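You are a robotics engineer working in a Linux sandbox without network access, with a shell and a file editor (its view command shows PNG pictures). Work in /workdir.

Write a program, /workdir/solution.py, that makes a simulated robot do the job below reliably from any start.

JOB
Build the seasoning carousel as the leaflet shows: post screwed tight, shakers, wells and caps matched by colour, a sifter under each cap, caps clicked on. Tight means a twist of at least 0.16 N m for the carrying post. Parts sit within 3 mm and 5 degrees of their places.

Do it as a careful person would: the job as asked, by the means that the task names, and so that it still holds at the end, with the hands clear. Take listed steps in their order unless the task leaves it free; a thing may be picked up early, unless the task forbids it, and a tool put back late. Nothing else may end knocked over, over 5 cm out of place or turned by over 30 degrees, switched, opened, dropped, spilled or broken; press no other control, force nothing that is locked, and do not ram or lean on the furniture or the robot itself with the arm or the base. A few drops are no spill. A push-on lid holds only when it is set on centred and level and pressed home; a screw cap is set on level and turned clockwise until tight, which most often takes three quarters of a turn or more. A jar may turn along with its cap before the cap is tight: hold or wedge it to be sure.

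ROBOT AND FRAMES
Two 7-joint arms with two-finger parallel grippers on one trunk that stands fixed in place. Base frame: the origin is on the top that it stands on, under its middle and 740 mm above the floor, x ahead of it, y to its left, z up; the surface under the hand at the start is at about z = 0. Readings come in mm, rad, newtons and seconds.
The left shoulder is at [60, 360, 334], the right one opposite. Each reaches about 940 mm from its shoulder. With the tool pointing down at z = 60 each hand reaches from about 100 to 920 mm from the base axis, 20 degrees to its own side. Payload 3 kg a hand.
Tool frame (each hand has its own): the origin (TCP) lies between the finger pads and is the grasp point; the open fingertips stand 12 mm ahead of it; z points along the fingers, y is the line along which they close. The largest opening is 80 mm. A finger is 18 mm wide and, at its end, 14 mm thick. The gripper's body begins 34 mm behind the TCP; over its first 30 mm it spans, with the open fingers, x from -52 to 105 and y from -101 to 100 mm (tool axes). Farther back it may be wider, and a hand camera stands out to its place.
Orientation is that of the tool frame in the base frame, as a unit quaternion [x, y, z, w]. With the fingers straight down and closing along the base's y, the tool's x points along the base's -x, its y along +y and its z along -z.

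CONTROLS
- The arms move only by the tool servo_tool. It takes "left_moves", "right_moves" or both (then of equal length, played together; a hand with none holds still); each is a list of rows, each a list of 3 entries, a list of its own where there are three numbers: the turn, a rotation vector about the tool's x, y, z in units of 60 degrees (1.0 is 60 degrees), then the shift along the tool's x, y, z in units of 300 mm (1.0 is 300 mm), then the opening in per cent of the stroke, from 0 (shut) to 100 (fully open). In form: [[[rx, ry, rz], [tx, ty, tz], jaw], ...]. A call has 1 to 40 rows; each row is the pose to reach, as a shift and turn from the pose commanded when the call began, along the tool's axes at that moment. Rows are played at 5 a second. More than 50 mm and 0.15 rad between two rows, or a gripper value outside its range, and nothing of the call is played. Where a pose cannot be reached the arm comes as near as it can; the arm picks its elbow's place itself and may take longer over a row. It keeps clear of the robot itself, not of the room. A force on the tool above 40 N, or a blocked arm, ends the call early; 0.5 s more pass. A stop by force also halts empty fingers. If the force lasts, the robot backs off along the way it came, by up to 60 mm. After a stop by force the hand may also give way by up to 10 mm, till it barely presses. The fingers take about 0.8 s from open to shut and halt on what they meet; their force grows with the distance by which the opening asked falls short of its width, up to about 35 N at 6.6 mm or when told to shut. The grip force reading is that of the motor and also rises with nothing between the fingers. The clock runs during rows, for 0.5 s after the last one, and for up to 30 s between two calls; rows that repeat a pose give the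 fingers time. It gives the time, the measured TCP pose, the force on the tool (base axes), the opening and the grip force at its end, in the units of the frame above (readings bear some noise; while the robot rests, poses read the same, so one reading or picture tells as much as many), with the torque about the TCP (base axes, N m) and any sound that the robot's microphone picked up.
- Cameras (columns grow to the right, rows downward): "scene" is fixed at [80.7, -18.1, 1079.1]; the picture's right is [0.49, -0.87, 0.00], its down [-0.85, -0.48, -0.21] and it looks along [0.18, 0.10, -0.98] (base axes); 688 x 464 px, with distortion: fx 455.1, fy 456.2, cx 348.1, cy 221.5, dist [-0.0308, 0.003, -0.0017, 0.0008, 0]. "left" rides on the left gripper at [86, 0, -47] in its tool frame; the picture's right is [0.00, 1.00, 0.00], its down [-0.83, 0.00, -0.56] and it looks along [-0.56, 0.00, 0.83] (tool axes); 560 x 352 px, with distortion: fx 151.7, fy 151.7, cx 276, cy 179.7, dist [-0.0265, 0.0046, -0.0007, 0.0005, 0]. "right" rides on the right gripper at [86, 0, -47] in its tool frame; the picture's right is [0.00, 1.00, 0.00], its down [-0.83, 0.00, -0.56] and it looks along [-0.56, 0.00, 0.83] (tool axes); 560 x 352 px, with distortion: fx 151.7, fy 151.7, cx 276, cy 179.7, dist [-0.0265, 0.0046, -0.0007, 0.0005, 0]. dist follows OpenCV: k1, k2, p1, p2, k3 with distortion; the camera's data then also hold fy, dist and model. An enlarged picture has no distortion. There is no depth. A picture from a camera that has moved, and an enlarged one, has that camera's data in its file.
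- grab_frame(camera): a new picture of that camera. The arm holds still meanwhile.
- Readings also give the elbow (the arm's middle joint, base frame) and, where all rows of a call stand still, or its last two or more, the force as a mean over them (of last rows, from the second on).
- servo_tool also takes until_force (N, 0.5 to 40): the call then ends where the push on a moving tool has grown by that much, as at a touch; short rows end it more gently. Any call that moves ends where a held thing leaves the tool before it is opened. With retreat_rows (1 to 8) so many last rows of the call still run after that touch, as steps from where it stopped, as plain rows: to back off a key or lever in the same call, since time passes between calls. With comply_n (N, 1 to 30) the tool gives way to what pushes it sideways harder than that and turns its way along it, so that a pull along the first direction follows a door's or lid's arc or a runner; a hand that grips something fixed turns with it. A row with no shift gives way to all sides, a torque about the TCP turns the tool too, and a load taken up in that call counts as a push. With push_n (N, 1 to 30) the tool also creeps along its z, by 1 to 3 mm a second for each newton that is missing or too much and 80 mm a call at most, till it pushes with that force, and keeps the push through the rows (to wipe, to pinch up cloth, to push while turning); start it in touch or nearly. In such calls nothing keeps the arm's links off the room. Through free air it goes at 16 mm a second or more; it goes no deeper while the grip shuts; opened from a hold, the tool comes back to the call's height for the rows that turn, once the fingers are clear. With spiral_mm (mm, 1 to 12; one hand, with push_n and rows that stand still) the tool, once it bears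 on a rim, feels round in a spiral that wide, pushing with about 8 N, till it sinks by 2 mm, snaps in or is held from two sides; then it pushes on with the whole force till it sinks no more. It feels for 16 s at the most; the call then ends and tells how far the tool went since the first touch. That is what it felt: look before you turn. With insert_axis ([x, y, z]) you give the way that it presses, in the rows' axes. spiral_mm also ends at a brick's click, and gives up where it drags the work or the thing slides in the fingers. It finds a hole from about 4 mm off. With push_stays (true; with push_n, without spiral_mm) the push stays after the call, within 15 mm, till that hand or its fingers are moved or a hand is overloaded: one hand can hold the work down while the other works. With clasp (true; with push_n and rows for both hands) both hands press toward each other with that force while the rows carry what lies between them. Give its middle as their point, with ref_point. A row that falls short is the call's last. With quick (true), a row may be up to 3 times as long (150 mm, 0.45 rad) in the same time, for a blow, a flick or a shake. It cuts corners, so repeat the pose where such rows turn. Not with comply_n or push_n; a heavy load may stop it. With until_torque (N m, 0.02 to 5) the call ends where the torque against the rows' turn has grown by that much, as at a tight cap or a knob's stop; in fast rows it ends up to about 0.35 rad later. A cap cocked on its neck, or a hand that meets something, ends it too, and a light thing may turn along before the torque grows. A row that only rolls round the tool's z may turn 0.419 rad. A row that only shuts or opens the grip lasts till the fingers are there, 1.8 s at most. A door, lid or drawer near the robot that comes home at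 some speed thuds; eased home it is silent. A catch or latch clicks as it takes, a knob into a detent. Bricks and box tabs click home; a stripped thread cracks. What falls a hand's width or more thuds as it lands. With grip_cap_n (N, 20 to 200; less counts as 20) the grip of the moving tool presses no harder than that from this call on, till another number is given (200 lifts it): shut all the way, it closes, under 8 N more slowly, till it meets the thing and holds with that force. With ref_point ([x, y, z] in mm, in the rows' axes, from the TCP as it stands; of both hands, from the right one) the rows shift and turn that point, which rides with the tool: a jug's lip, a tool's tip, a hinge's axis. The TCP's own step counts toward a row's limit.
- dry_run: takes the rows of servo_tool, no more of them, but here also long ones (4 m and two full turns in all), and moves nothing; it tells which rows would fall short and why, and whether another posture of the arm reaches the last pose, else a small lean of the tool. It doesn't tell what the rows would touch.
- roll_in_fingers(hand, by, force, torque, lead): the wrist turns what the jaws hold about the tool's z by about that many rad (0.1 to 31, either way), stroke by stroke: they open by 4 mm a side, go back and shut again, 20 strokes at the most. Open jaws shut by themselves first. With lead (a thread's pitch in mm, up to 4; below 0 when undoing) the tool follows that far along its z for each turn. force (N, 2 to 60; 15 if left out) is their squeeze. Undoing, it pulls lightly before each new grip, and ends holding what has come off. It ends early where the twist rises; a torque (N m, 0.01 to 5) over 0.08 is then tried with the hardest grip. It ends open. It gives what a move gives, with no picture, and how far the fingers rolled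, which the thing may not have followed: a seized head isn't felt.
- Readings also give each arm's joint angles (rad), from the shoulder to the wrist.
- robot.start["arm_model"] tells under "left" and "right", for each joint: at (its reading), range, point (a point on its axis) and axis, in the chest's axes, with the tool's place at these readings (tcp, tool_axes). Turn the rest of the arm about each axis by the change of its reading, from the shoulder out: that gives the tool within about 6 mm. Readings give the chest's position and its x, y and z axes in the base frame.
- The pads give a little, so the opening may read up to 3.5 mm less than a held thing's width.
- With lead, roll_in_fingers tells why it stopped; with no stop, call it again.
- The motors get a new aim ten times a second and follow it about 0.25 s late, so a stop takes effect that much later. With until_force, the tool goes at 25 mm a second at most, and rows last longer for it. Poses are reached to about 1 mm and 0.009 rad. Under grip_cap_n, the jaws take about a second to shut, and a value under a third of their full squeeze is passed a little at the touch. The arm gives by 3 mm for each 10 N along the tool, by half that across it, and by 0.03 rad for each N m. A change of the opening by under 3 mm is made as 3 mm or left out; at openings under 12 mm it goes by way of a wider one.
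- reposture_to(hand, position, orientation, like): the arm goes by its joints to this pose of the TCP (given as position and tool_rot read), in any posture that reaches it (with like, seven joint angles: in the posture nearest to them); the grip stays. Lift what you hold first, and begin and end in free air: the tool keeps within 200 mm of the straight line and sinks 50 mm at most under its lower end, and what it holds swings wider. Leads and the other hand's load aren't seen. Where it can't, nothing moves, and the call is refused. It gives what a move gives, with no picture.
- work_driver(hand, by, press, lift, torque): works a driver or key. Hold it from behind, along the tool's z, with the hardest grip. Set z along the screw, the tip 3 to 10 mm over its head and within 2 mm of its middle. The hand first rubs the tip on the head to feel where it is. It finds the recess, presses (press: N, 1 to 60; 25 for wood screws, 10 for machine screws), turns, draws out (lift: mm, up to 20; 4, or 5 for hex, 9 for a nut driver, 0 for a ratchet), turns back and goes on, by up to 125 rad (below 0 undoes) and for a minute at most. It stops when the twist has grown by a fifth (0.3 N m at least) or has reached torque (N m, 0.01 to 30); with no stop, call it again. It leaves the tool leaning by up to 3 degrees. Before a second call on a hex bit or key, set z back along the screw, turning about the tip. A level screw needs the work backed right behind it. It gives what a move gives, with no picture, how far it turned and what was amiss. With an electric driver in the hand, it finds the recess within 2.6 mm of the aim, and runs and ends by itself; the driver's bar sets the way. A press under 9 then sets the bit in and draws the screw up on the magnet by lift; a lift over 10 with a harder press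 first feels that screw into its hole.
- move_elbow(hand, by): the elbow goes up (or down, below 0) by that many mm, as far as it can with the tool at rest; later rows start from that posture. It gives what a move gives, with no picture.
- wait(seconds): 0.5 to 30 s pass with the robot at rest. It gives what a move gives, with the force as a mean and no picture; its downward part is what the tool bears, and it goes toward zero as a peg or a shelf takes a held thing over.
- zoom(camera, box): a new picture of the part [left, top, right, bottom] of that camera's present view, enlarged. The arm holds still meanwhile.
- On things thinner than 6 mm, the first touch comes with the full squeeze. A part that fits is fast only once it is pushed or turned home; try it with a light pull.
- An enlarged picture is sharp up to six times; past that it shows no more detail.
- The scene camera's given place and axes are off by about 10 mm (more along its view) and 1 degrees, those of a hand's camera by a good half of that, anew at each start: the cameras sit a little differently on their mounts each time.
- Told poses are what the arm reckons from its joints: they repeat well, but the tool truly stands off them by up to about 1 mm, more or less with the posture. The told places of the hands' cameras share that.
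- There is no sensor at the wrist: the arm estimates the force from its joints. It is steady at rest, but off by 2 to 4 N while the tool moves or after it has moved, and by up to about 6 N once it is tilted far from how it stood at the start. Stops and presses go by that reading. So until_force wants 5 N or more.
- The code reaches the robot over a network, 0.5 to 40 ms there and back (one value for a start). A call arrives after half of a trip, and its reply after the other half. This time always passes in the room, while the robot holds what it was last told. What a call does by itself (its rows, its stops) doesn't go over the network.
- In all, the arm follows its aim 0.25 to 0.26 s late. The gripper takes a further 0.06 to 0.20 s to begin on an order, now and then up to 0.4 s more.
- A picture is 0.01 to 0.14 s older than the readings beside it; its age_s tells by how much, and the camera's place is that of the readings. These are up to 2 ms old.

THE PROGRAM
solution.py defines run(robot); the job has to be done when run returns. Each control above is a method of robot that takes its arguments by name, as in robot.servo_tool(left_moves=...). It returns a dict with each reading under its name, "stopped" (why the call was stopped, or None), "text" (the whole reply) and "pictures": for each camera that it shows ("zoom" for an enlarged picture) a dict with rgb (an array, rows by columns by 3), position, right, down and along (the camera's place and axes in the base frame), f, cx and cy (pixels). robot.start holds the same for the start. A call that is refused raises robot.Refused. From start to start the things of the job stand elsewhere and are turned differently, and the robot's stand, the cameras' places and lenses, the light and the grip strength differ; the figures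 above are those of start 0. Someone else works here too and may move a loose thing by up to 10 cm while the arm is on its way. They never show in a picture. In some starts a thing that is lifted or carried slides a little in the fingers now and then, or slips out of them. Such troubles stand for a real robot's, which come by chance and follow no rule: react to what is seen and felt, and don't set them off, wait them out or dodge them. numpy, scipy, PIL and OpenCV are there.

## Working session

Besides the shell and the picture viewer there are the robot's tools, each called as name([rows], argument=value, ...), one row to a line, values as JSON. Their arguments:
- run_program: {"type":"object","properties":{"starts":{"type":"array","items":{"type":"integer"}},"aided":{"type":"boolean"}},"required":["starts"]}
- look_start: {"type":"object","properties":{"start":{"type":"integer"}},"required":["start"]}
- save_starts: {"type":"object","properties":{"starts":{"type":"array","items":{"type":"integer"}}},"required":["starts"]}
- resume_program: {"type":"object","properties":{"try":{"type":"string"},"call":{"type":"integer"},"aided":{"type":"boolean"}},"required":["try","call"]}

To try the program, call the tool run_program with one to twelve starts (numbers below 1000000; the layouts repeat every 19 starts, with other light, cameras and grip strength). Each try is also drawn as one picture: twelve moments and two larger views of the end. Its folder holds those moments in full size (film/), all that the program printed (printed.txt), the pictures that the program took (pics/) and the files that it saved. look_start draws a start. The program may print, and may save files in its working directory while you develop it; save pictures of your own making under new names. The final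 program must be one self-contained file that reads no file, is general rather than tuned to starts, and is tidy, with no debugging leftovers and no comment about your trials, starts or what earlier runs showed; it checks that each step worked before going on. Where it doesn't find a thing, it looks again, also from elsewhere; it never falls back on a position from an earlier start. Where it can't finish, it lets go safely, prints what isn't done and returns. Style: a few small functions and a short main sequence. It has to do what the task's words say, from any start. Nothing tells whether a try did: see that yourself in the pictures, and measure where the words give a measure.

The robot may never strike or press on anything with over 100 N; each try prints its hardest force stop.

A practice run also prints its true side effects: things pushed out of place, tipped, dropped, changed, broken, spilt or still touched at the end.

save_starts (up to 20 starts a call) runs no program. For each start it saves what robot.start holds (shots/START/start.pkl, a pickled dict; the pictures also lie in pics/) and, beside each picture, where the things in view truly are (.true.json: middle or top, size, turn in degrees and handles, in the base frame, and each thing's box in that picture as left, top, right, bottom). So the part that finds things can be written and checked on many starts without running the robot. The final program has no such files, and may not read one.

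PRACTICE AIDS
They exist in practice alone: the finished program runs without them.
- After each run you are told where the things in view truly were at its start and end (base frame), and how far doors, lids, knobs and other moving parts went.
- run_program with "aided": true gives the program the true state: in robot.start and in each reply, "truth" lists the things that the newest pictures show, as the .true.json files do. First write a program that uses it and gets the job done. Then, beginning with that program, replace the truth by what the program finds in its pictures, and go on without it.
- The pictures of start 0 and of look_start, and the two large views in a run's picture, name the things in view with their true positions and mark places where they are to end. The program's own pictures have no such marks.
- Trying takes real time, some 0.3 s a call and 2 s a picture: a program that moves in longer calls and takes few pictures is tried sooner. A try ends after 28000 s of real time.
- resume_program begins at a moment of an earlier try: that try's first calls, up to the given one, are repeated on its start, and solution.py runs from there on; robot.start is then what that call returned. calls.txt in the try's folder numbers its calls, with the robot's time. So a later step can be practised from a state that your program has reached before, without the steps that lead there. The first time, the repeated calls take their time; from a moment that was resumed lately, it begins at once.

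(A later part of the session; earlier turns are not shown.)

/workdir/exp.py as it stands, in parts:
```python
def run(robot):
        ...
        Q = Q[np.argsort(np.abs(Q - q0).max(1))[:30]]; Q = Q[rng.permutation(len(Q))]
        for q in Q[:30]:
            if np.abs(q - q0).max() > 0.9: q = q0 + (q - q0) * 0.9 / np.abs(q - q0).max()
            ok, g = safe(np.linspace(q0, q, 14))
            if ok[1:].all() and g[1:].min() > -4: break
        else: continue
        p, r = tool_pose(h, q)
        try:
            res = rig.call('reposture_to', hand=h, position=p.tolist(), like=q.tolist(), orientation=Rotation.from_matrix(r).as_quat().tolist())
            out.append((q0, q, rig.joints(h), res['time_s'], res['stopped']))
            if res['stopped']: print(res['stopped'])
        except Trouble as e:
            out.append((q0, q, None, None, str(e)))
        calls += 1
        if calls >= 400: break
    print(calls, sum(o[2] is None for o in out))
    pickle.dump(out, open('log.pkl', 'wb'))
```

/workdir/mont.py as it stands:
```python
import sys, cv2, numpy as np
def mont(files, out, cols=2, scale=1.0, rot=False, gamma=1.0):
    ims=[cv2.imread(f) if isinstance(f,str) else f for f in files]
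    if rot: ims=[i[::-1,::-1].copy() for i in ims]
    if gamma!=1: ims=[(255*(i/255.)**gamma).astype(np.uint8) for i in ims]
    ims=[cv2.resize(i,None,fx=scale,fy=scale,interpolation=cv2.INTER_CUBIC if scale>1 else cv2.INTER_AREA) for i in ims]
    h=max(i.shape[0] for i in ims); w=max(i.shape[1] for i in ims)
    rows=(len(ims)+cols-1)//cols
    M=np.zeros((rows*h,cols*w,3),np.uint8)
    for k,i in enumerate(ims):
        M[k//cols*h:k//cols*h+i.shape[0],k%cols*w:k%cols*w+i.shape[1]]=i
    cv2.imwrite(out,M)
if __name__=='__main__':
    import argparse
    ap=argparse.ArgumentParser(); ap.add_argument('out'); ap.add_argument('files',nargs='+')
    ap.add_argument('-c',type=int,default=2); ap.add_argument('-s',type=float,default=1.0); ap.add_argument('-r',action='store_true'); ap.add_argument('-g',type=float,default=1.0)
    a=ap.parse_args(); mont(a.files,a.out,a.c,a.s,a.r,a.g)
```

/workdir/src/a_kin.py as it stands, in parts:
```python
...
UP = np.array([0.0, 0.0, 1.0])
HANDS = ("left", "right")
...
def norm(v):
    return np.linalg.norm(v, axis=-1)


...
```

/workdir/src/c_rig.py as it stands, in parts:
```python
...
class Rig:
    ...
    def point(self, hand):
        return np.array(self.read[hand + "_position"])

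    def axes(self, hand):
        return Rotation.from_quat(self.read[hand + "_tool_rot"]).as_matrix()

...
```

View /workdir/tmp/a.png

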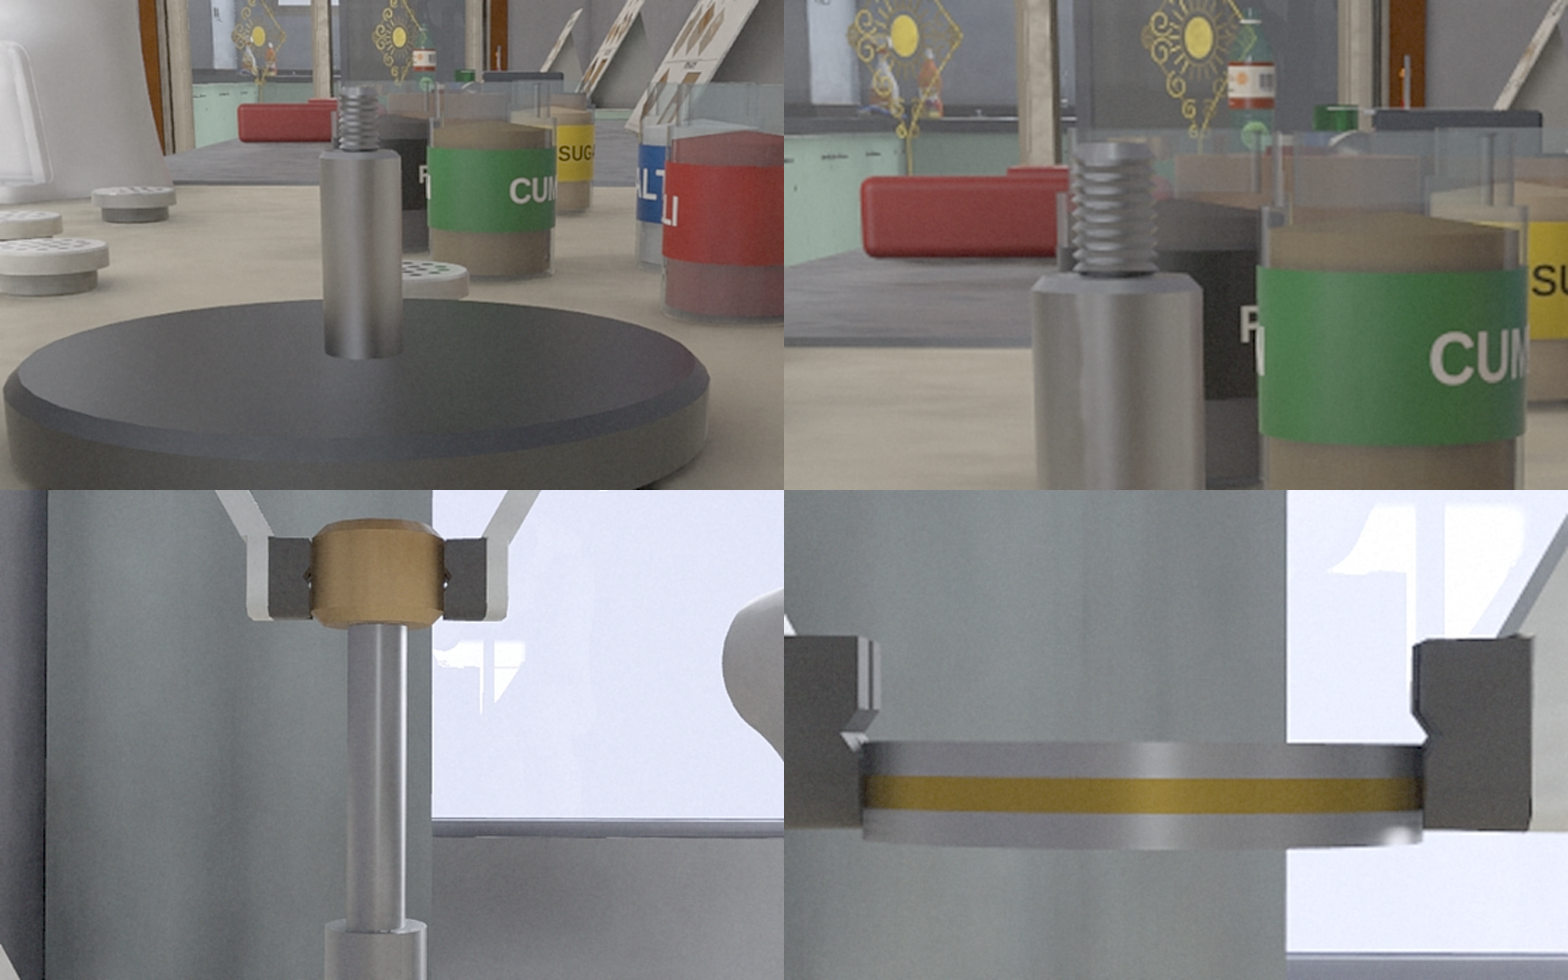

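```bash
cd /workdir && cat > src/d_sight.py <<'E'


# ---------------------------------------------------------------- pictures

# Round things are told by their outlines. A rim is (radius, height, first, last): it shows where
# the line of sight rises between these angles (degrees) from its outward direction.
# A wall is (radius, bottom, top): its two flanks show.
Outline = namedtuple("Outline", "rims walls")
NEAR, FAR, ROUND = (0, 88), (92, 180), (0, 180)


class View:
    """A picture with the place of its camera, put right by the error of the camera's mount."""

    def __init__(self, picture, mount):
        self.picture = picture
        self.tones = np.log(picture["rgb"].astype(np.float32) + 12)
        self.slopes = {}
        self.place(mount)

    def place(self, mount):
        told = np.array([self.picture[name] for name in ("right", "down", "along")])
        self.eye = np.array(self.picture["position"]) + mount[:3] @ told
        self.axes = Rotation.from_rotvec(mount[3:]).as_matrix() @ told

    def pixels(self, points):
        local = (points - self.eye) @ self.axes.T
        depth = np.maximum(local[..., 2:], 1.0)
        return local[..., :2] / depth * self.picture["f"] + [self.picture["cx"], self.picture["cy"]]

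    def scale(self, point):
        """Pixels to the mm at a point."""
        return self.picture["f"] / ((point - self.eye) @ self.axes[2])

    def sample(self, image, pixels):
        """Values of an image at pixels; not a number outside it."""
        rows = pixels.reshape(-1, pixels.shape[-2], 2).astype(np.float32)
        values = [cv2.remap(image, rows[k:k + 30000], None, cv2.INTER_LINEAR, borderValue=[np.nan] * 4)
                  for k in range(0, len(rows), 30000)]
        return np.concatenate(values).reshape(pixels.shape[:-1] + image.shape[2:])

    def contrast(self, pixels, normals, blur):
        """The size of a step in colour across and along an edge."""
        if blur not in self.slopes:
            smooth = cv2.GaussianBlur(self.tones, (0, 0), blur)
            x, y = (cv2.Sobel(smooth, -1, *d) * (np.hypot(blur, 1) * 2.5 / 8) for d in ((1, 0), (0, 1)))
            x, y = (2.5 * g - 1.9 * g.mean(2, keepdims=True) for g in (x, y))
            self.slopes[blur] = np.dstack([(x * x).sum(2), (x * y).sum(2), (y * y).sum(2)])
        xx, xy, yy = np.moveaxis(self.sample(self.slopes[blur], pixels), -1, 0)
        across = xx * normals[..., 0] ** 2 + 2 * xy * normals[..., 0] * normals[..., 1] + yy * normals[..., 1] ** 2
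        return across, xx + yy - across


def outline_points(outline, base, axis, eye, spacing):
    """Points and directions of an outline for bases (n by 3), and which of them the eye can see."""
    to_eye = eye - base
    rise = to_eye @ axis
    toward = to_eye - rise[:, None] * axis
    away = np.maximum(norm(toward), 1e-6)
    toward = (toward / away[:, None])[:, None]
    beside = np.cross(axis, toward)
    points, directions, shown = [], [], []
    for radius, height, first, last in outline.rims:
        angle = np.linspace(0, 2 * np.pi, int(np.clip(2 * np.pi * radius / spacing, 16, 120)), endpoint=False)[:, None]
        points.append(base[:, None] + height * axis + radius * (np.cos(angle) * toward + np.sin(angle) * beside))
        directions.append(np.cos(angle) * beside - np.sin(angle) * toward)
        sight = np.degrees(np.arctan2(rise[:, None] - height, away[:, None] * np.cos(angle.T) - radius))
        shown.append((sight >= first) & (sight <= last))
    for radius, bottom, top in outline.walls:
        count = int((top - bottom) / spacing / 1.5) + 1
        height = np.tile(np.linspace(bottom, top, count + 2)[1:-1], 2)[:, None]
        share = np.minimum(radius / away, 1)[:, None, None]
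        side = np.repeat([-1, 1], count)[:, None] * np.sqrt(1 - share ** 2)
        points.append(base[:, None] + height * axis + radius * (share * toward + side * beside))
        directions.append(np.broadcast_to(axis, points[-1].shape))
        shown.append(np.broadcast_to(share[:, 0] < 0.7, points[-1].shape[:2]))
    return np.concatenate(points, 1), np.concatenate(directions, 1), np.concatenate(shown, 1)


def outline_pixels(view, outline, base, axis=UP, spacing=2.0):
    points, directions, shown = outline_points(outline, np.atleast_2d(base), axis, view.eye, spacing)
    pixels = view.pixels(points)
    along = view.pixels(points + 0.1 * directions) - pixels
    return pixels, along[..., ::-1] * [1, -1] / (norm(along)[..., None] + 1e-9), shown


def outline_score(view, outline, bases, axis=UP, slack=1.0):
    """The share of the outline that lies on edges, for each base; slack (mm) is how far off it may lie."""
    blur = max(round(2 * slack * view.scale(bases.mean(0))) / 2, 1.0)
    pixels, normals, shown = outline_pixels(view, outline, bases, axis, 3.0 + slack)
    across, along = view.contrast(pixels, normals, blur)
    match = np.nan_to_num((across - 2 * along) / (across + 2 * along + 0.06 ** 2))
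    return (match * shown).sum(1) / np.maximum(shown.sum(1), 1)


def edge_pixels(view, pixels, normals, reach):
    """For each outline pixel the edge near it, and how much to trust that edge."""
    offsets = np.linspace(-reach, reach, 41)
    across, along = view.contrast(pixels[:, None] + offsets[:, None] * normals[:, None], normals[:, None], 1.2)
    strength = np.sqrt(np.nan_to_num(across - along).clip(0))
    peak = (strength == ndimage.maximum_filter1d(strength, 5, axis=1)) & (np.abs(offsets) < reach)
    merit = peak * strength / (strength + 0.25) * np.exp(-(offsets / reach) ** 2)
    best = merit.argmax(1)
    found = strength[np.arange(len(best)), best] * (merit.max(1) > 0)
    weight = (strength - 0.7 * found[:, None]).clip(0) * (np.abs(offsets - offsets[best, None]) < 2) + 1e-9
    shift = (weight * offsets).sum(1) / weight.sum(1)
    return pixels + shift[:, None] * normals, found ** 2 / (found ** 2 + 0.08 ** 2)


def fit_outlines(scene, start, spread, reaches=(2.0, 1.0, 0.7)):
    """Moves parameters till the outlines of scene(parameters) lie on edges; spread is how well each is known.

    scene gives a list of (view, outline, base, axis). Returns the parameters and the share that lies on edges.
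    """
    def traced(values):
        return [[a[0] for a in outline_pixels(*thing)] for thing in scene(values)]

    def misses(values):
        return np.concatenate([((pixels - edge) * normals).sum(1) / scale
                               for (pixels, _, _), (edge, _, normals, scale) in zip(traced(values), targets)])

    values, spread = np.array(start, float), np.asarray(spread, float)
    for reach in reaches:
        targets = []
        for (view, _, base, _), (pixels, normals, shown) in zip(scene(values), traced(values)):
            edge, trust = edge_pixels(view, pixels, normals, max(reach * view.scale(base), 2.0))
            targets.append((edge, np.where(shown, trust, np.nan), normals, view.scale(base)))
        trust = np.concatenate([target[1] for target in targets])
        miss = misses(values)
        slope = np.stack([(misses(values + 0.01 * step) - miss) / 0.01 for step in np.diag(spread)], 1)
        change = np.zeros(len(values))
        for _ in range(8):
            weight = np.nan_to_num(trust) / (1 + ((miss + slope @ change) / (0.35 * reach)) ** 2) ** 2
            change = -np.linalg.solve(slope.T * weight @ slope + 0.5 * np.eye(len(values)),
                                      slope.T * weight @ miss + 0.5 * (values - start) / spread)
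        values = values + change * spread
    return values, np.nanmean(trust * (np.abs(miss + slope @ change) < 0.5 * reach))
E
cat > dev.py <<'E'
import pickle, glob, json, sys, time
for f in sorted(glob.glob('/workdir/src/[a-z]_*.py')):
    exec(compile(open(f).read(), f, 'exec'))
from mont import mont
np.set_printoptions(precision=2, suppress=True, linewidth=200)
def draw(view, things, gamma=0.6, k=2):
    im = (255*(view.picture['rgb'][...,::-1]/255.)**gamma).astype(np.uint8)
    im = cv2.resize(im,None,fx=k,fy=k,interpolation=cv2.INTER_CUBIC)
    for t in things:
        p,n,s = outline_pixels(view,*t)
        for u in p[0][s[0]]:
            if np.abs(u).max()<3000: cv2.circle(im,(int(((u[0]+.5)*k-.5)*16),int(((u[1]+.5)*k-.5)*16)),14,(255,0,255),-1,cv2.LINE_AA,4)
    return im
E
cat > tmp/t.py <<'E'
exec(open('dev.py').read())
def grid(c,half,step):
    g=np.arange(-half,half+.1,step); return c+np.stack(np.meshgrid(g,g,[0]),-1).reshape(-1,3)
res={}
for s in (0,1,3,6,9,13):
    log,truth=pickle.load(open(f'runs/009_start{s}/log.pkl','rb'))
    for h in HANDS:
        L=[l for l in log if l['tag']=='calib' and l['hand']==h]
        views=[View(l['pic'],np.zeros(6)) for l in L]
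        foot=np.array([300,L[0]['read'][h+'_position'][1].round(),0])
        def shape(v): return Outline([(70,0,*NEAR),(70,v[0],92,135),(68,v[0]+2,135,180)],[])
        # per-view fit
        found=[]
        for v in views:
            G=grid(foot,20,2); sc=outline_score(v,shape([12]),G,slack=2)
            b,q=fit_outlines(lambda p:[(v,shape([12]),p,UP)],G[sc.argmax()],[5,5,8],(4,2,1,.7))
            found.append(b)
        local=[(b-v.eye)@v.axes.T for b,v in zip(found,views)]
        def r(p):
            for v in views: v.place(p[:6])
            return np.concatenate([v.eye+l@v.axes-[*p[6:],0] for v,l in zip(views,local)]+[p[:3]/10,p[3:6]/.02])
        p=least_squares(r,np.r_[np.zeros(6),foot[:2]],x_scale=[1,1,1,.01,.01,.01,1,1]).x
        r0=r(p)[:-6]
        def scene(p):
            for v in views: v.place(p[:6])
            return [(v,shape(p[8:]),np.r_[p[6:8],0],UP) for v in views]
        t=time.time()
        p2,q=fit_outlines(scene,np.r_[p,12],[4,4,4,.01,.01,.01,5,5,3],(3,2,1,.7,.7))
        print(s,h,p[:3],np.degrees(p[3:6]),p[6:]-foot[:2],'rms %.2f'%r0.std(),'|',p2[:3],np.degrees(p2[3:6]),p2[6:8]-foot[:2],p2[8:],'%.2f'%q,'%.1fs'%(time.time()-t))
        res[s,h]=p2
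pickle.dump(res,open('tmp/cal.pkl','wb'))
mont([draw(t[0],[t[1:]]) for t in scene(p2)][2:],'tmp/a.png',2,0.7)
E
python tmp/t.py
```

```text
Traceback (most recent call last):
  File "/workdir/tmp/t.py", line 10, in <module>
    foot=np.array([300,L[0]['read'][h+'_position'][1].round(),0])
                       ^^^^^^^^^^^^^^^^^^^^^^^^^^^^^^^^^^^^
AttributeError: 'float' object has no attribute 'round'
```

```bash
cd /workdir && sed -i "s/L\[0\]\['read'\]\[h+'_position'\]\[1\].round()/round(L[0]['read'][h+'_position'][1])/" tmp/t.py && python tmp/t.py
```

```text
0 left [  6.98 -10.3   -4.97] [ 0.31  1.19 -0.9 ] [0.22 0.93] rms 0.95 | [  3.61 -11.59  -2.34] [ 0.39  0.59 -0.96] [0.49 0.17] [10.47] 0.63 0.1s
0 right [ 9.55 -8.22 -6.54] [ 0.79  0.59 -0.67] [-0.06  0.65] rms 0.86 | [ 7.78 -7.47 -4.29] [ 0.45  0.28 -0.62] [-0.04 -0.2 ] [10.76] 0.56 0.1s
1 left [-0.79  4.16  8.24] [ 0.3   0.44 -0.25] [-1.13  1.97] rms 1.14 | [-3.15  3.68  9.21] [ 0.64 -0.05 -0.3 ] [0.2  1.25] [12.86] 0.44 0.1s
1 right [-3.32  4.75  0.02] [-0.23  0.28 -0.06] [-0.24 -0.21] rms 0.17 | [-2.96  4.89  0.95] [-0.38  0.36 -0.12] [-0.37 -0.2 ] [10.78] 0.77 0.1s
3 left [ 1.14 -0.93 -3.5 ] [ 0.2  -0.25  0.18] [-1.15 10.16] rms 0.33 | [ 0.28 -1.26 -2.43] [ 0.2  -0.45  0.38] [-1.08  9.8 ] [11.11] 0.67 0.1s
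3 right [ 1.28 -4.73 -5.76] [ 1.04  0.15 -0.8 ] [0.52 8.83] rms 0.80 | [-0.45 -3.83 -3.13] [ 0.58 -0.15 -0.73] [0.33 8.26] [10.54] 0.61 0.1s
6 left [-5.86 -1.01 -7.76] [ 0.2  -1.45 -0.48] [-1.06 10.09] rms 1.19 | [-1.93 -1.28 -6.26] [-0.16 -0.48 -0.24] [-1.66  9.79] [9.37] 0.56 0.1s
6 right [-0.34  1.51 -4.54] [ 0.49 -0.33  0.32] [-1.2   8.91] rms 0.49 | [ 1.31  2.49 -3.06] [ 0.13 -0.07  0.46] [-0.89  9.02] [11.04] 0.64 0.1s
9 left [1.88 5.24 1.01] [-1.1  -0.3  -0.37] [ 1.99 24.39] rms 1.45 | [2.08 5.49 0.65] [-0.99 -0.14 -0.45] [ 2.31 26.18] [12.4] 0.14 0.1s
9 right [0.19 8.93 1.8 ] [-2.03  0.79  0.77] [ 0.2  18.92] rms 1.87 | [0.93 9.27 1.41] [-2.26  0.79  0.82] [ 0.   19.91] [11.78] 0.11 0.1s
13 left [-5.23  6.43 -5.2 ] [-1.71 -0.94  0.02] [ 0.47 -0.51] rms 1.05 | [-0.71 -0.09 -9.37] [-0.31  0.16 -0.21] [-0.93 -0.31] [11.49] 0.74 0.1s
13 right [ 9.11 -6.33  5.  ] [ 1.88  1.   -0.39] [-0.31 -0.62] rms 1.45 | [ 4.5  -1.78 12.34] [ 0.57  0.05 -0.22] [ 0.6  -1.13] [9.26] 0.62 0.1s
```

View /workdir/tmp/a.png

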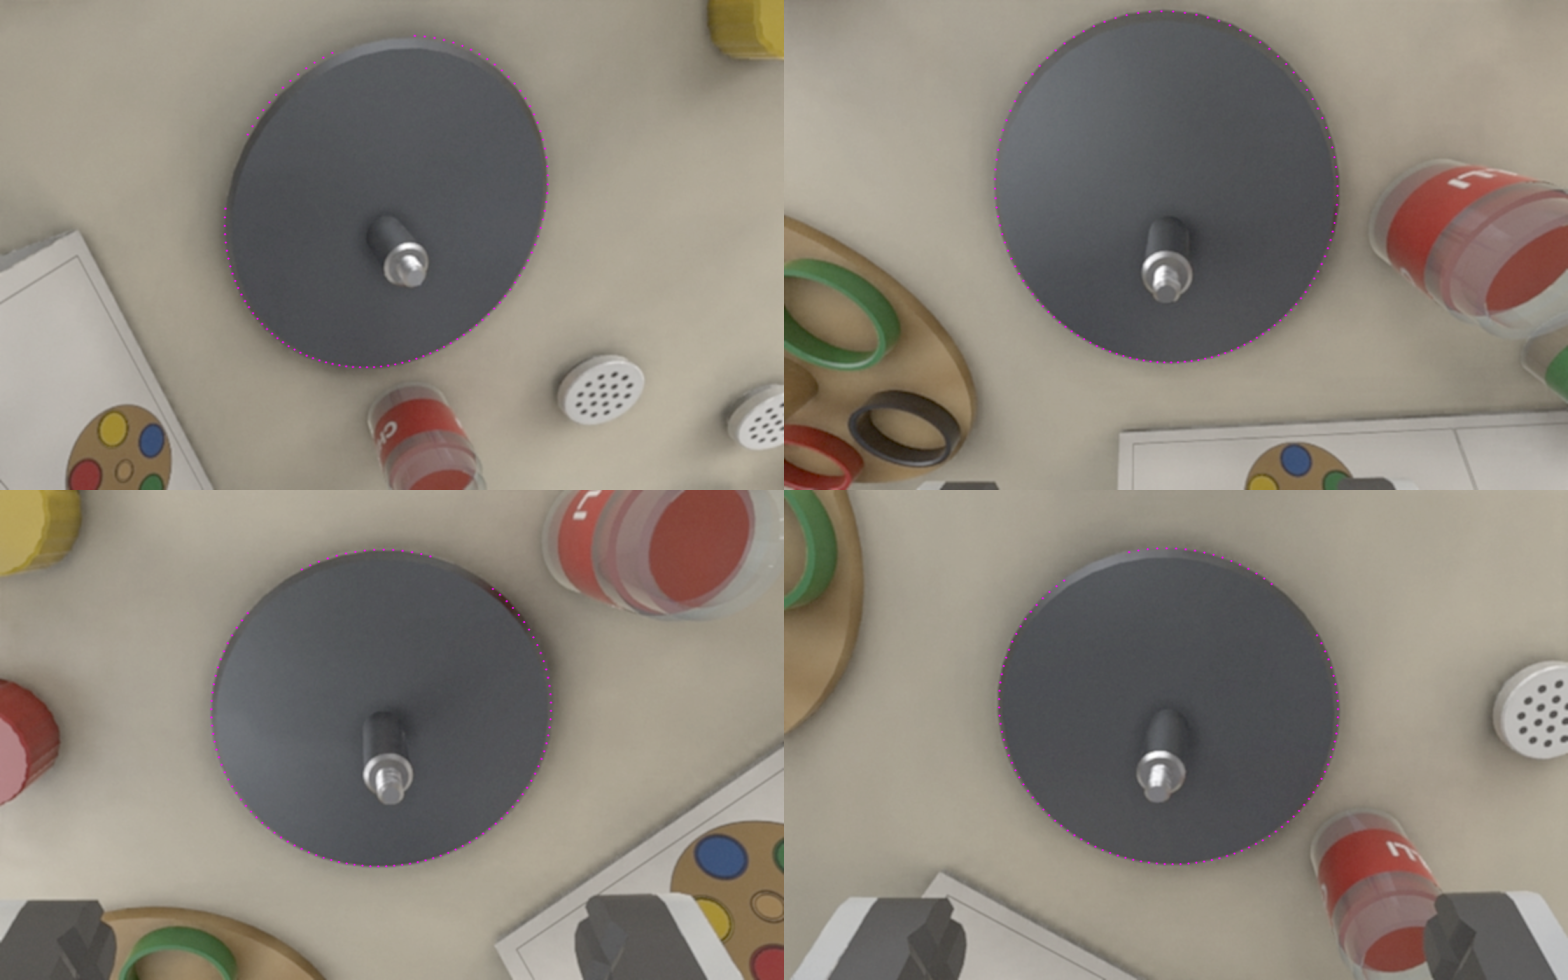

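```bash
cd /workdir && cat >> dev.py <<'E'
def side_plane(view, base, half, z0, z1, k=8, gamma=0.6, axis=None):
    axis = UP if axis is None else axis
    e = view.eye - base; e = e - (e @ axis) * axis; e /= norm(e); b = np.cross(axis, e)
    u, z = np.meshgrid(np.arange(-half, half, 1 / k), np.arange(z1, z0, -1 / k))
    px = view.pixels(base + u[..., None] * b + z[..., None] * axis).astype(np.float32)
    im = cv2.remap(view.picture['rgb'][..., ::-1].copy(), px, None, cv2.INTER_CUBIC)
    im = (255 * (im / 255.) ** gamma).astype(np.uint8)
    for zz in range(int(z0), int(z1) + 1):
        y = int(round((z1 - zz) * k)); n = 14 if zz % 5 == 0 else 5
        for x in (0, int(half * k)): cv2.line(im, (x, y), (x + n, y), (0, 255, 255), 1)
        if zz % 10 == 0: cv2.putText(im, str(zz), (16, y + 4), 0, .4, (0, 255, 255))
    for uu in range(-int(half), int(half) + 1):
        x = int(round((uu + half) * k)); cv2.line(im, (x, 0), (x, 14 if uu % 5 == 0 else 5), (0, 255, 255), 1)
        if uu % 10 == 0: cv2.putText(im, str(uu), (x - 8, 28), 0, .4, (0, 255, 255))
    return im
def top_plane(view, base, half, k=8, gamma=0.6):
    u, w = np.meshgrid(np.arange(-half, half, 1 / k), np.arange(half, -half, -1 / k))
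    px = view.pixels(base + np.stack([u, w, 0 * u], -1)).astype(np.float32)
    im = cv2.remap(view.picture['rgb'][..., ::-1].copy(), px, None, cv2.INTER_CUBIC)
    im = (255 * (im / 255.) ** gamma).astype(np.uint8)
    for uu in range(-int(half), int(half) + 1):
        x = int(round((uu + half) * k)); y = int(half * k); n = 8 if uu % 5 == 0 else 3
        cv2.line(im, (x, y - n), (x, y), (0, 255, 255), 1); cv2.line(im, (y - n, x), (y, x), (0, 255, 255), 1)
        if uu % 10 == 0: cv2.putText(im, str(uu), (x - 8, y - 12), 0, .4, (0, 255, 255))
    return im
def grid(c, half, step):
    g = np.arange(-half, half + .1, step); return c + np.stack(np.meshgrid(g, g, [0]), -1).reshape(-1, 3)
E
cat > tmp/t.py <<'E'
exec(open('dev.py').read())
cal=pickle.load(open('tmp/cal.pkl','rb'))
log=pickle.load(open('runs/010_start1/log.pkl','rb'))
d={l['tag']:l for l in log}
m=cal[1,'right'][:6]
v=View(d['foot_side']['pic'],m); v2=View(d['foot_side2']['pic'],m)
F=np.array([299.7,-210.2,0])
mont([side_plane(v,F,75,-5,72,7),side_plane(v2,F,14,40,72,14)],'tmp/a.png',2)
mont([side_plane(v,np.array([328,8,0.]),30,-8,74,8),side_plane(v2,np.array([328,8,0.]),30,-8,74,8),side_plane(v,np.array([178,-30,0.]),26,-5,24,12)],'tmp/b.png',3)
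E
python tmp/t.py
```

```text
(no output)
```

View /workdir/tmp/a.png

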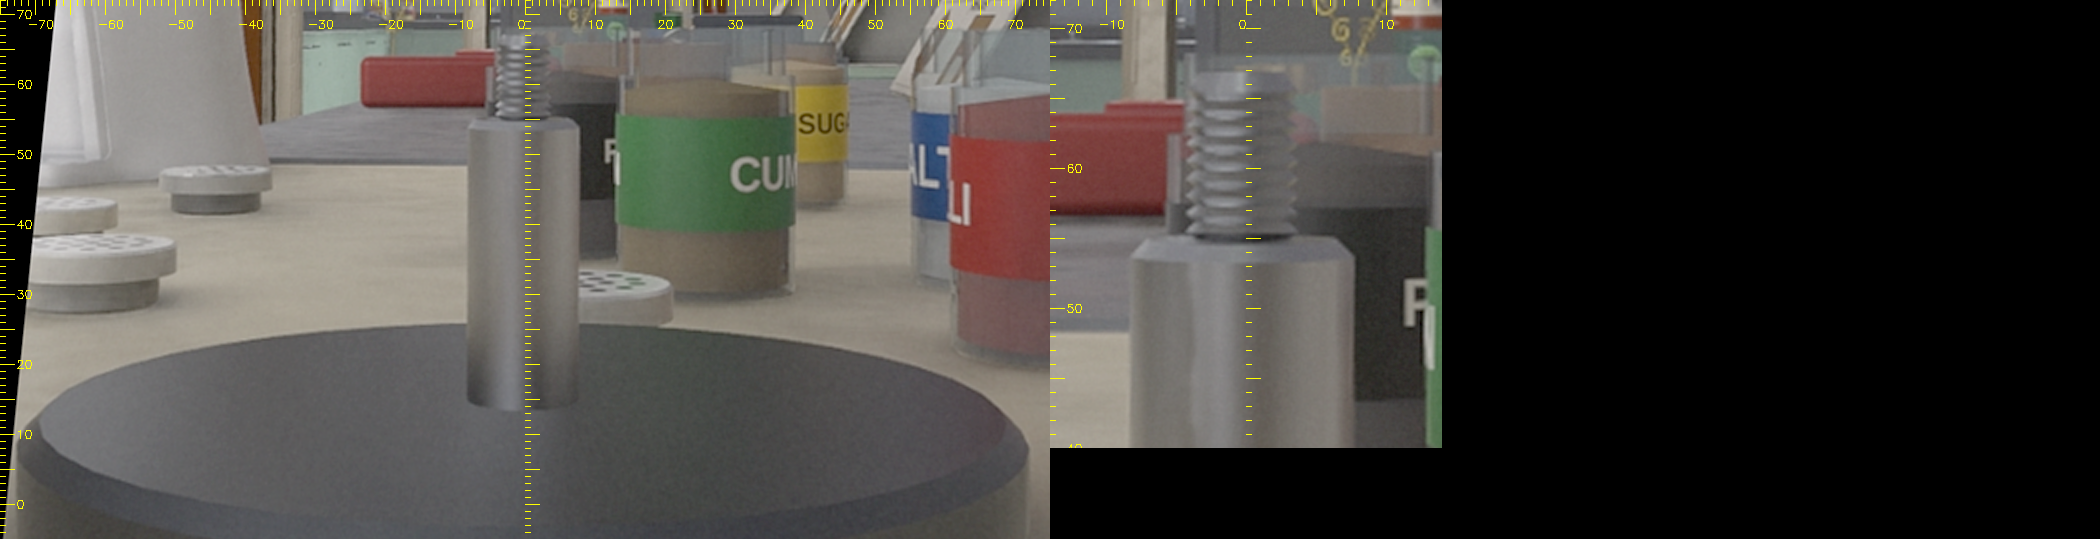

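View /workdir/tmp/b.png

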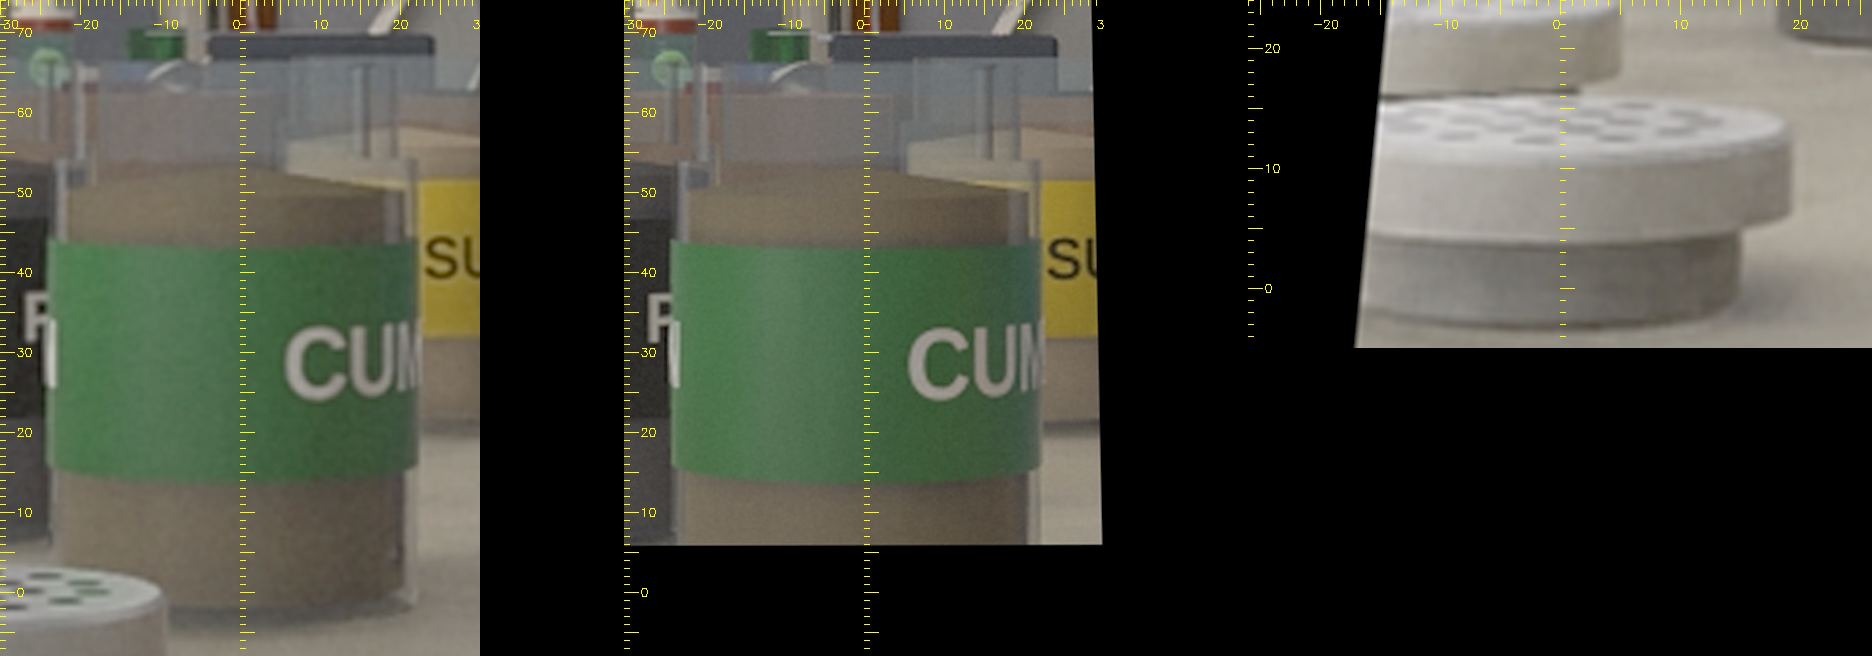

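```bash
cd /workdir && cat > tmp/t.py <<'E'
exec(open('dev.py').read())
res={}
FOOT=Outline([(70,13,75,135),(67,16,135,180)],[])
SIFT=Outline([(20.5,14.2,92,180),(20.5,8,0,88)],[])
for s in (0,1,3,6,9,13):
    log,truth=pickle.load(open(f'runs/009_start{s}/log.pkl','rb'))
    for h in HANDS:
        L=[l for l in log if l['tag']=='calib' and l['hand']==h]
        views=[View(l['pic'],np.zeros(6)) for l in L]
        foot=np.array([300,round(L[0]['read'][h+'_position'][1]),0])
        found=[]
        for v in views:
            G=grid(foot,40,2); sc=outline_score(v,FOOT,G,slack=2)
            b,q=fit_outlines(lambda p:[(v,FOOT,p,UP)],G[sc.argmax()],[5,5,8],(4,2,1,.7))
            found.append(b)
        local=[(b-v.eye)@v.axes.T for b,v in zip(found,views)]
        def r(p):
            for v in views: v.place(p[:6])
            return np.concatenate([v.eye+l@v.axes-[*p[6:],0] for v,l in zip(views,local)]+[p[:3]/10,p[3:6]/.02])
        p=least_squares(r,np.r_[np.zeros(6),foot[:2]],x_scale=[1,1,1,.01,.01,.01,1,1]).x
        r0=r(p)[:-6]
        def scene(p):
            for v in views: v.place(p[:6])
            return [(v,FOOT,np.r_[p[6:8],0],UP) for v in views]
        p2,q=fit_outlines(scene,p,[4,4,4,.01,.01,.01,5,5],(3,2,1,.7,.7))
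        print(s,h,'rms %.2f'%r0.std(),'|',p2[:3],np.degrees(p2[3:6]),p2[6:8],'%.2f'%q)
        res[s,h]=p2
        for l in log:
            if l['tag']=='hover' and l['hand']==h and l['what']['name']=='sifter':
                v=View(l['pic'],p2[:6]); c=np.array([*l['what']['centre'][:2],0])
                G=grid(c,10,1); sc=outline_score(v,SIFT,G)
                b,q=fit_outlines(lambda p:[(v,SIFT,np.r_[p,0],UP)],G[sc.argmax()][:2],[5,5])
                b3,q3=fit_outlines(lambda p:[(v,SIFT,p,UP)],G[sc.argmax()],[5,5,5],(2,1,.7,.5))
                print('     sifter',b-c[:2],'%.2f'%q,b3-c,'%.2f'%q3,(v.eye-c).round())
pickle.dump(res,open('tmp/cal.pkl','wb'))
E
python tmp/t.py
```

```text
0 left rms 0.30 | [ 2.44 -9.87 -4.1 ] [ 0.33  0.31 -0.77] [300.71 189.97] 0.74
     sifter [0.12 0.13] 0.92 [0.22 0.42 0.82] 0.90 [  4.  61. 160.]
     sifter [2.26 0.11] 0.93 [ 2.34 -0.31  0.96] 0.90 [ -2. -60. 160.]
     sifter [1.06 0.08] 0.93 [1.16 0.62 0.83] 0.89 [  4.  97. 139.]
     sifter [ 1.33 -0.59] 0.94 [ 0.8  -0.84  1.03] 0.97 [-84. -45. 139.]
0 right rms 0.41 | [ 6.74 -6.36 -6.47] [ 0.47  0.01 -0.39] [299.78 189.5 ] 0.64
1 left rms 1.21 | [1.31 1.19 7.43] [ 1.23  0.97 -0.55] [ 299.29 -208.11] 0.37
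     sifter [2.9 1.3] 0.58 [ 2.48  0.33 -1.21] 0.50 [ 42.  71. 136.]
     sifter [-1.57  0.95] 0.60 [-1.49  2.09 -1.32] 0.61 [ -1. -79. 136.]
     sifter [-1.11  0.72] 0.55 [-1.05  2.26 -1.78] 0.58 [ -1. -79. 136.]
1 right rms 0.19 | [-3.94  6.07 -0.88] [-0.39  0.15 -0.03] [ 299.64 -210.43] 0.74
     sifter [0.31 0.56] 0.96 [-0.08  0.36  0.88] 0.96 [-69. -44. 145.]
     sifter [-0.01 -0.52] 0.98 [-0.39 -0.78  0.93] 0.98 [-69. -45. 144.]
3 left rms 1.17 | [-1.12 -0.5  -4.01] [ 0.25 -0.79  0.53] [298.91 190.53] 0.66
     sifter [-0.93  1.31] 0.80 [-1.34  1.13  1.21] 0.98 [-53.  -0. 162.]
     sifter [-2.06  0.04] 0.76 [-2.19  0.4   0.81] 0.82 [-28.  45. 163.]
     sifter [-0.82  0.64] 0.62 [-1.52  0.33  1.85] 0.96 [-53.  -0. 163.]
     sifter [-0.83  1.44] 0.71 [-0.58  0.3   1.41] 0.90 [  0. -87. 144.]
     sifter [-0.4   0.22] 0.63 [-1.18 -0.13  1.72] 0.97 [-77. -44. 144.]
3 right rms 1.28 | [-3.02 -1.67 -4.86] [ 0.38 -0.76 -0.49] [300.17 188.77] 0.69
6 left rms 1.69 | [-0.54  0.69 -9.14] [-0.13 -0.18 -0.35] [298.47  40.99] 0.69
     sifter [-0.04  0.91] 0.76 [-0.38  0.76  1.25] 0.97 [-53.   1. 168.]
     sifter [-1.09  1.65] 0.60 [-0.34  1.12  1.96] 0.94 [ 78. -44. 150.]
     sifter [-0.64  0.21] 0.67 [-1.3   0.51  1.45] 0.97 [-79.  46. 149.]
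     sifter [-0.49  0.74] 0.81 [-1.16  0.76  1.38] 0.97 [-90.   1. 149.]
6 right rms 1.14 | [ 0.18  2.55 -4.63] [ 0.4  -0.26  0.53] [299.03  39.5 ] 0.71
9 left rms 0.28 | [-1.11  1.97 -6.4 ] [-0.23 -0.88 -0.63] [ 300.13 -208.94] 0.78
     sifter [0.13 0.64] 0.97 [-0.12  0.6   0.92] 0.97 [-50.   0. 165.]
     sifter [0.82 1.07] 0.75 [0.81 0.47 1.29] 0.93 [  2. -86. 148.]
     sifter [0.19 0.84] 0.61 [-0.45  1.12  1.47] 0.97 [-77.  44. 148.]
9 right rms 1.46 | [-6.79  5.51 -8.35] [ 0.06 -0.31 -0.52] [ 299.35 -210.14] 0.69
13 left rms 1.39 | [ -0.73   0.23 -10.86] [-0.22  0.15 -0.24] [ 298.9  -210.28] 0.82
     sifter [-0.19  0.34] 0.97 [-0.32  0.07  0.78] 0.92 [-29. -46. 169.]
     sifter [-1.64  1.13] 0.74 [-0.88  0.82  1.03] 0.95 [ 77. -46. 151.]
     sifter [-1.18 -0.92] 0.83 [-0.83 -0.44  1.09] 0.94 [ 44.  80. 150.]
13 right rms 1.24 | [ 4.26 -1.03  7.53] [ 0.72  0.08 -0.66] [ 299.94 -211.42] 0.45
     sifter [-0.19 -0.75] 0.49 [-1.4  -0.92  2.6 ] 0.97 [-82.   4. 134.]
     sifter [ 0.14 -0.87] 0.61 [-0.99 -1.09  2.28] 0.97 [-49.   4. 151.]
```

```bash
cd /workdir && cat > tmp/t.py <<'E'
exec(open('dev.py').read())
res={}
def foot(v=(13,67,16,56,68)): return Outline([(70,0,0,88),(70,v[0],0,135),(v[1],v[2],0,180),(8,v[3]-1.5,0,135),(3.6,v[4],92,180)],[(8,18,54)])
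FOOT=foot()
SIFT=Outline([(20.5,15,92,180),(20.5,8.5,0,88)],[])
ims=[]
for s in (0,1,3,6,9,13):
    log,truth=pickle.load(open(f'runs/009_start{s}/log.pkl','rb'))
    for h in HANDS:
        L=[l for l in log if l['tag']=='calib' and l['hand']==h]
        views=[View(l['pic'],np.zeros(6)) for l in L]
        foot0=np.array([300,round(L[0]['read'][h+'_position'][1]),0])
        found=[]
        for v in views:
            G=grid(foot0,40,2); b=G[outline_score(v,FOOT,G,slack=2).argmax()]
            e=(v.eye-b)/norm(v.eye-b)
            G=np.concatenate([grid(b+e*d,3,1) for d in np.arange(-20,21,2)]); b=G[outline_score(v,FOOT,G,slack=.6).argmax()]
            b,q=fit_outlines(lambda p:[(v,FOOT,p,UP)],b,[5,5,8],(1.5,1,.7))
            found.append(b)
        local=[(b-v.eye)@v.axes.T for b,v in zip(found,views)]
        def r(p):
            for v in views: v.place(p[:6])
            return np.concatenate([v.eye+l@v.axes-[*p[6:],0] for v,l in zip(views,local)]+[p[:3]/20,p[3:6]/.03])
        p=least_squares(r,np.r_[np.zeros(6),foot0[:2]],x_scale=[1,1,1,.01,.01,.01,1,1]).x
        r0=r(p)[:-6]
        def scene(p):
            for v in views: v.place(p[:6])
            return [(v,foot(p[8:]) if len(p)>8 else FOOT,np.r_[p[6:8],0],UP) for v in views]
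        p2,q=fit_outlines(scene,p,[4,4,4,.01,.01,.01,5,5],(1.5,1,.7,.7))
        p3,q3=fit_outlines(scene,np.r_[p2,13,67,16,56,68],[4,4,4,.01,.01,.01,5,5,2,2,2,2,2],(1.5,1,.7,.7))
        print(s,h,'rms %.2f'%r0.std(),'|',p2[:3],np.degrees(p2[3:6]),p2[6:8],'%.2f'%q,p3[8:],'%.2f'%q3)
        res[s,h]=p2; out=[]
        for l in log:
            if l['tag']=='hover' and l['hand']==h and l['what']['name']=='sifter':
                v=View(l['pic'],p2[:6]); c=np.array([*l['what']['centre'][:2],0])
                G=grid(c,10,1); sc=outline_score(v,SIFT,G)
                b3,q3=fit_outlines(lambda p:[(v,SIFT,p,UP)],G[sc.argmax()],[5,5,5],(2,1,.7,.5))
                out.append(str((b3-c).round(1)))
        print('      ',*out)
pickle.dump(res,open('tmp/cal.pkl','wb'))
E
python tmp/t.py
```

```text
0 left rms 0.28 | [ 2.2  -9.98 -3.75] [ 0.33  0.16 -0.43] [300.86 189.6 ] 0.49 [12.3  67.22 16.08 56.01 67.28] 0.57
       [ 0.4  0.3 -0.5] [ 2.1 -0.2 -0.3] [ 1.3  0.2 -0.6] [ 1.1 -0.5 -0.3]
0 right rms 0.38 | [ 9.16 -7.14 -5.1 ] [ 0.48  0.58 -0.44] [299.98 190.1 ] 0.44 [11.64 66.97 16.29 55.97 67.8 ] 0.51
      
1 left rms 0.24 | [-2.51  4.7  13.32] [ 0.35  0.04 -0.03] [ 300.55 -208.71] 0.57 [12.27 66.88 16.55 56.4  67.76] 0.68
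       [ 1.3  1.7 -0.7] [-0.2  1.4 -0.6] [ 0.2  1.5 -1. ]
1 right rms 0.20 | [-2.47  5.42 -0.28] [-0.34  0.47  0.03] [ 299.71 -210.21] 0.50 [10.91 67.   15.41 55.44 67.2 ] 0.64
       [-0.3  0.9 -0.9] [-0.6 -0.2 -0.9]
3 left rms 0.36 | [ 0.7  -1.13 -3.01] [ 0.2  -0.38  0.24] [298.98 191.08] 0.41 [11.25 66.99 15.85 56.28 66.87] 0.55
       [-1.7  1.8 -0.9] [-1.8  1.1 -1.1] [-1.9  1.  -0.2] [-1.3  0.6 -1. ] [-1.4  0.6 -0.6]
3 right rms 0.27 | [-1.3  -2.65 -4.06] [ 0.45 -0.38 -0.62] [300.36 189.16] 0.54 [12.15 67.06 16.56 56.04 67.43] 0.62
      
6 left rms 0.31 | [-0.13  0.74 -8.78] [-0.17 -0.08 -0.41] [298.62  41.1 ] 0.49 [12.18 67.08 16.61 55.92 67.53] 0.54
       [-0.3  0.9 -0. ] [-0.7  1.2  0.6] [-0.9  0.4  0.1] [-0.8  0.9  0. ]
6 right rms 0.47 | [ 1.56  2.   -4.28] [0.47 0.04 0.48] [299.28  39.73] 0.49 [12.34 66.97 16.4  55.83 67.79] 0.55
      
9 left rms 0.26 | [-0.98  1.84 -6.22] [-0.22 -0.86 -0.59] [ 300.16 -208.93] 0.48 [12.16 67.09 16.13 55.31 67.42] 0.56
       [-0.1  0.7 -0.2] [0.7 0.7 0.1] [-0.2  1.1  0.2]
9 right rms 0.21 | [-5.91  4.46 -7.89] [ 0.22 -0.14 -0.36] [ 299.37 -210.09] 0.45 [12.41 66.97 16.5  55.86 67.59] 0.54
      
13 left rms 0.22 | [  0.76  -0.15 -10.35] [-0.2   0.48 -0.12] [ 298.94 -209.97] 0.49 [12.52 67.3  16.39 55.92 68.02] 0.60
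       [-0.8  0.3 -0.7] [-1.4  0.5 -0.6] [-0.5 -0.9 -0.4]
13 right rms 0.23 | [ 3.    0.26 10.01] [ 0.38 -0.38 -0.25] [ 300.31 -210.85] 0.50 [11.88 67.04 16.09 55.53 67.24] 0.60
       [ 0.6 -1.1 -0.3] [ 0.3 -1.2 -0.8]
```

```bash
cd /workdir && sed -i 's/v=(13,67,16,56,68)/v=(12,67,16,56,67.5)/' tmp/t.py && python tmp/t.py >/dev/null && cat > tmp/t.py <<'E'
exec(open('dev.py').read())
cal=pickle.load(open('tmp/cal.pkl','rb'))
H={}
for s in (0,1,3,6,9,13):
    log,truth=pickle.load(open(f'runs/009_start{s}/log.pkl','rb'))
    for l in log:
        if l['tag']=='hover':
            n=l['what']['name']; n='shaker' if n.endswith('shaker') else n
            H.setdefault(n,[]).append((View(l['pic'],cal[s,l['hand']][:6]),np.array([*l['what']['centre'][:2],0.]),l['what']))
pickle.dump(H,open('tmp/H.pkl','wb'))
print({k:len(v) for k,v in H.items()})
for v,c,w in H['turntable']: print((v.eye-c).round(),w['yaw'])
v,c,w=H['turntable'][1]
mont([top_plane(v,c+20*UP,105,4.4)]+[draw(v,[],k=2)[:,100:1020]],'tmp/a.png',2)
E
python tmp/t.py
```

```text
{'shaker': 30, 'sifter': 26, 'shaker cap': 17, 'thrust bearing': 6, 'turntable': 6, 'carrying post': 6}
[-86. -40. 148.] -70.0
[-72.  38. 151.] -70.0
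[-91.  -1. 149.] -83.0
[-42.  75. 152.] -76.0
[ 78. -37. 157.] -90.0
[-38.  70. 140.] -70.0
```

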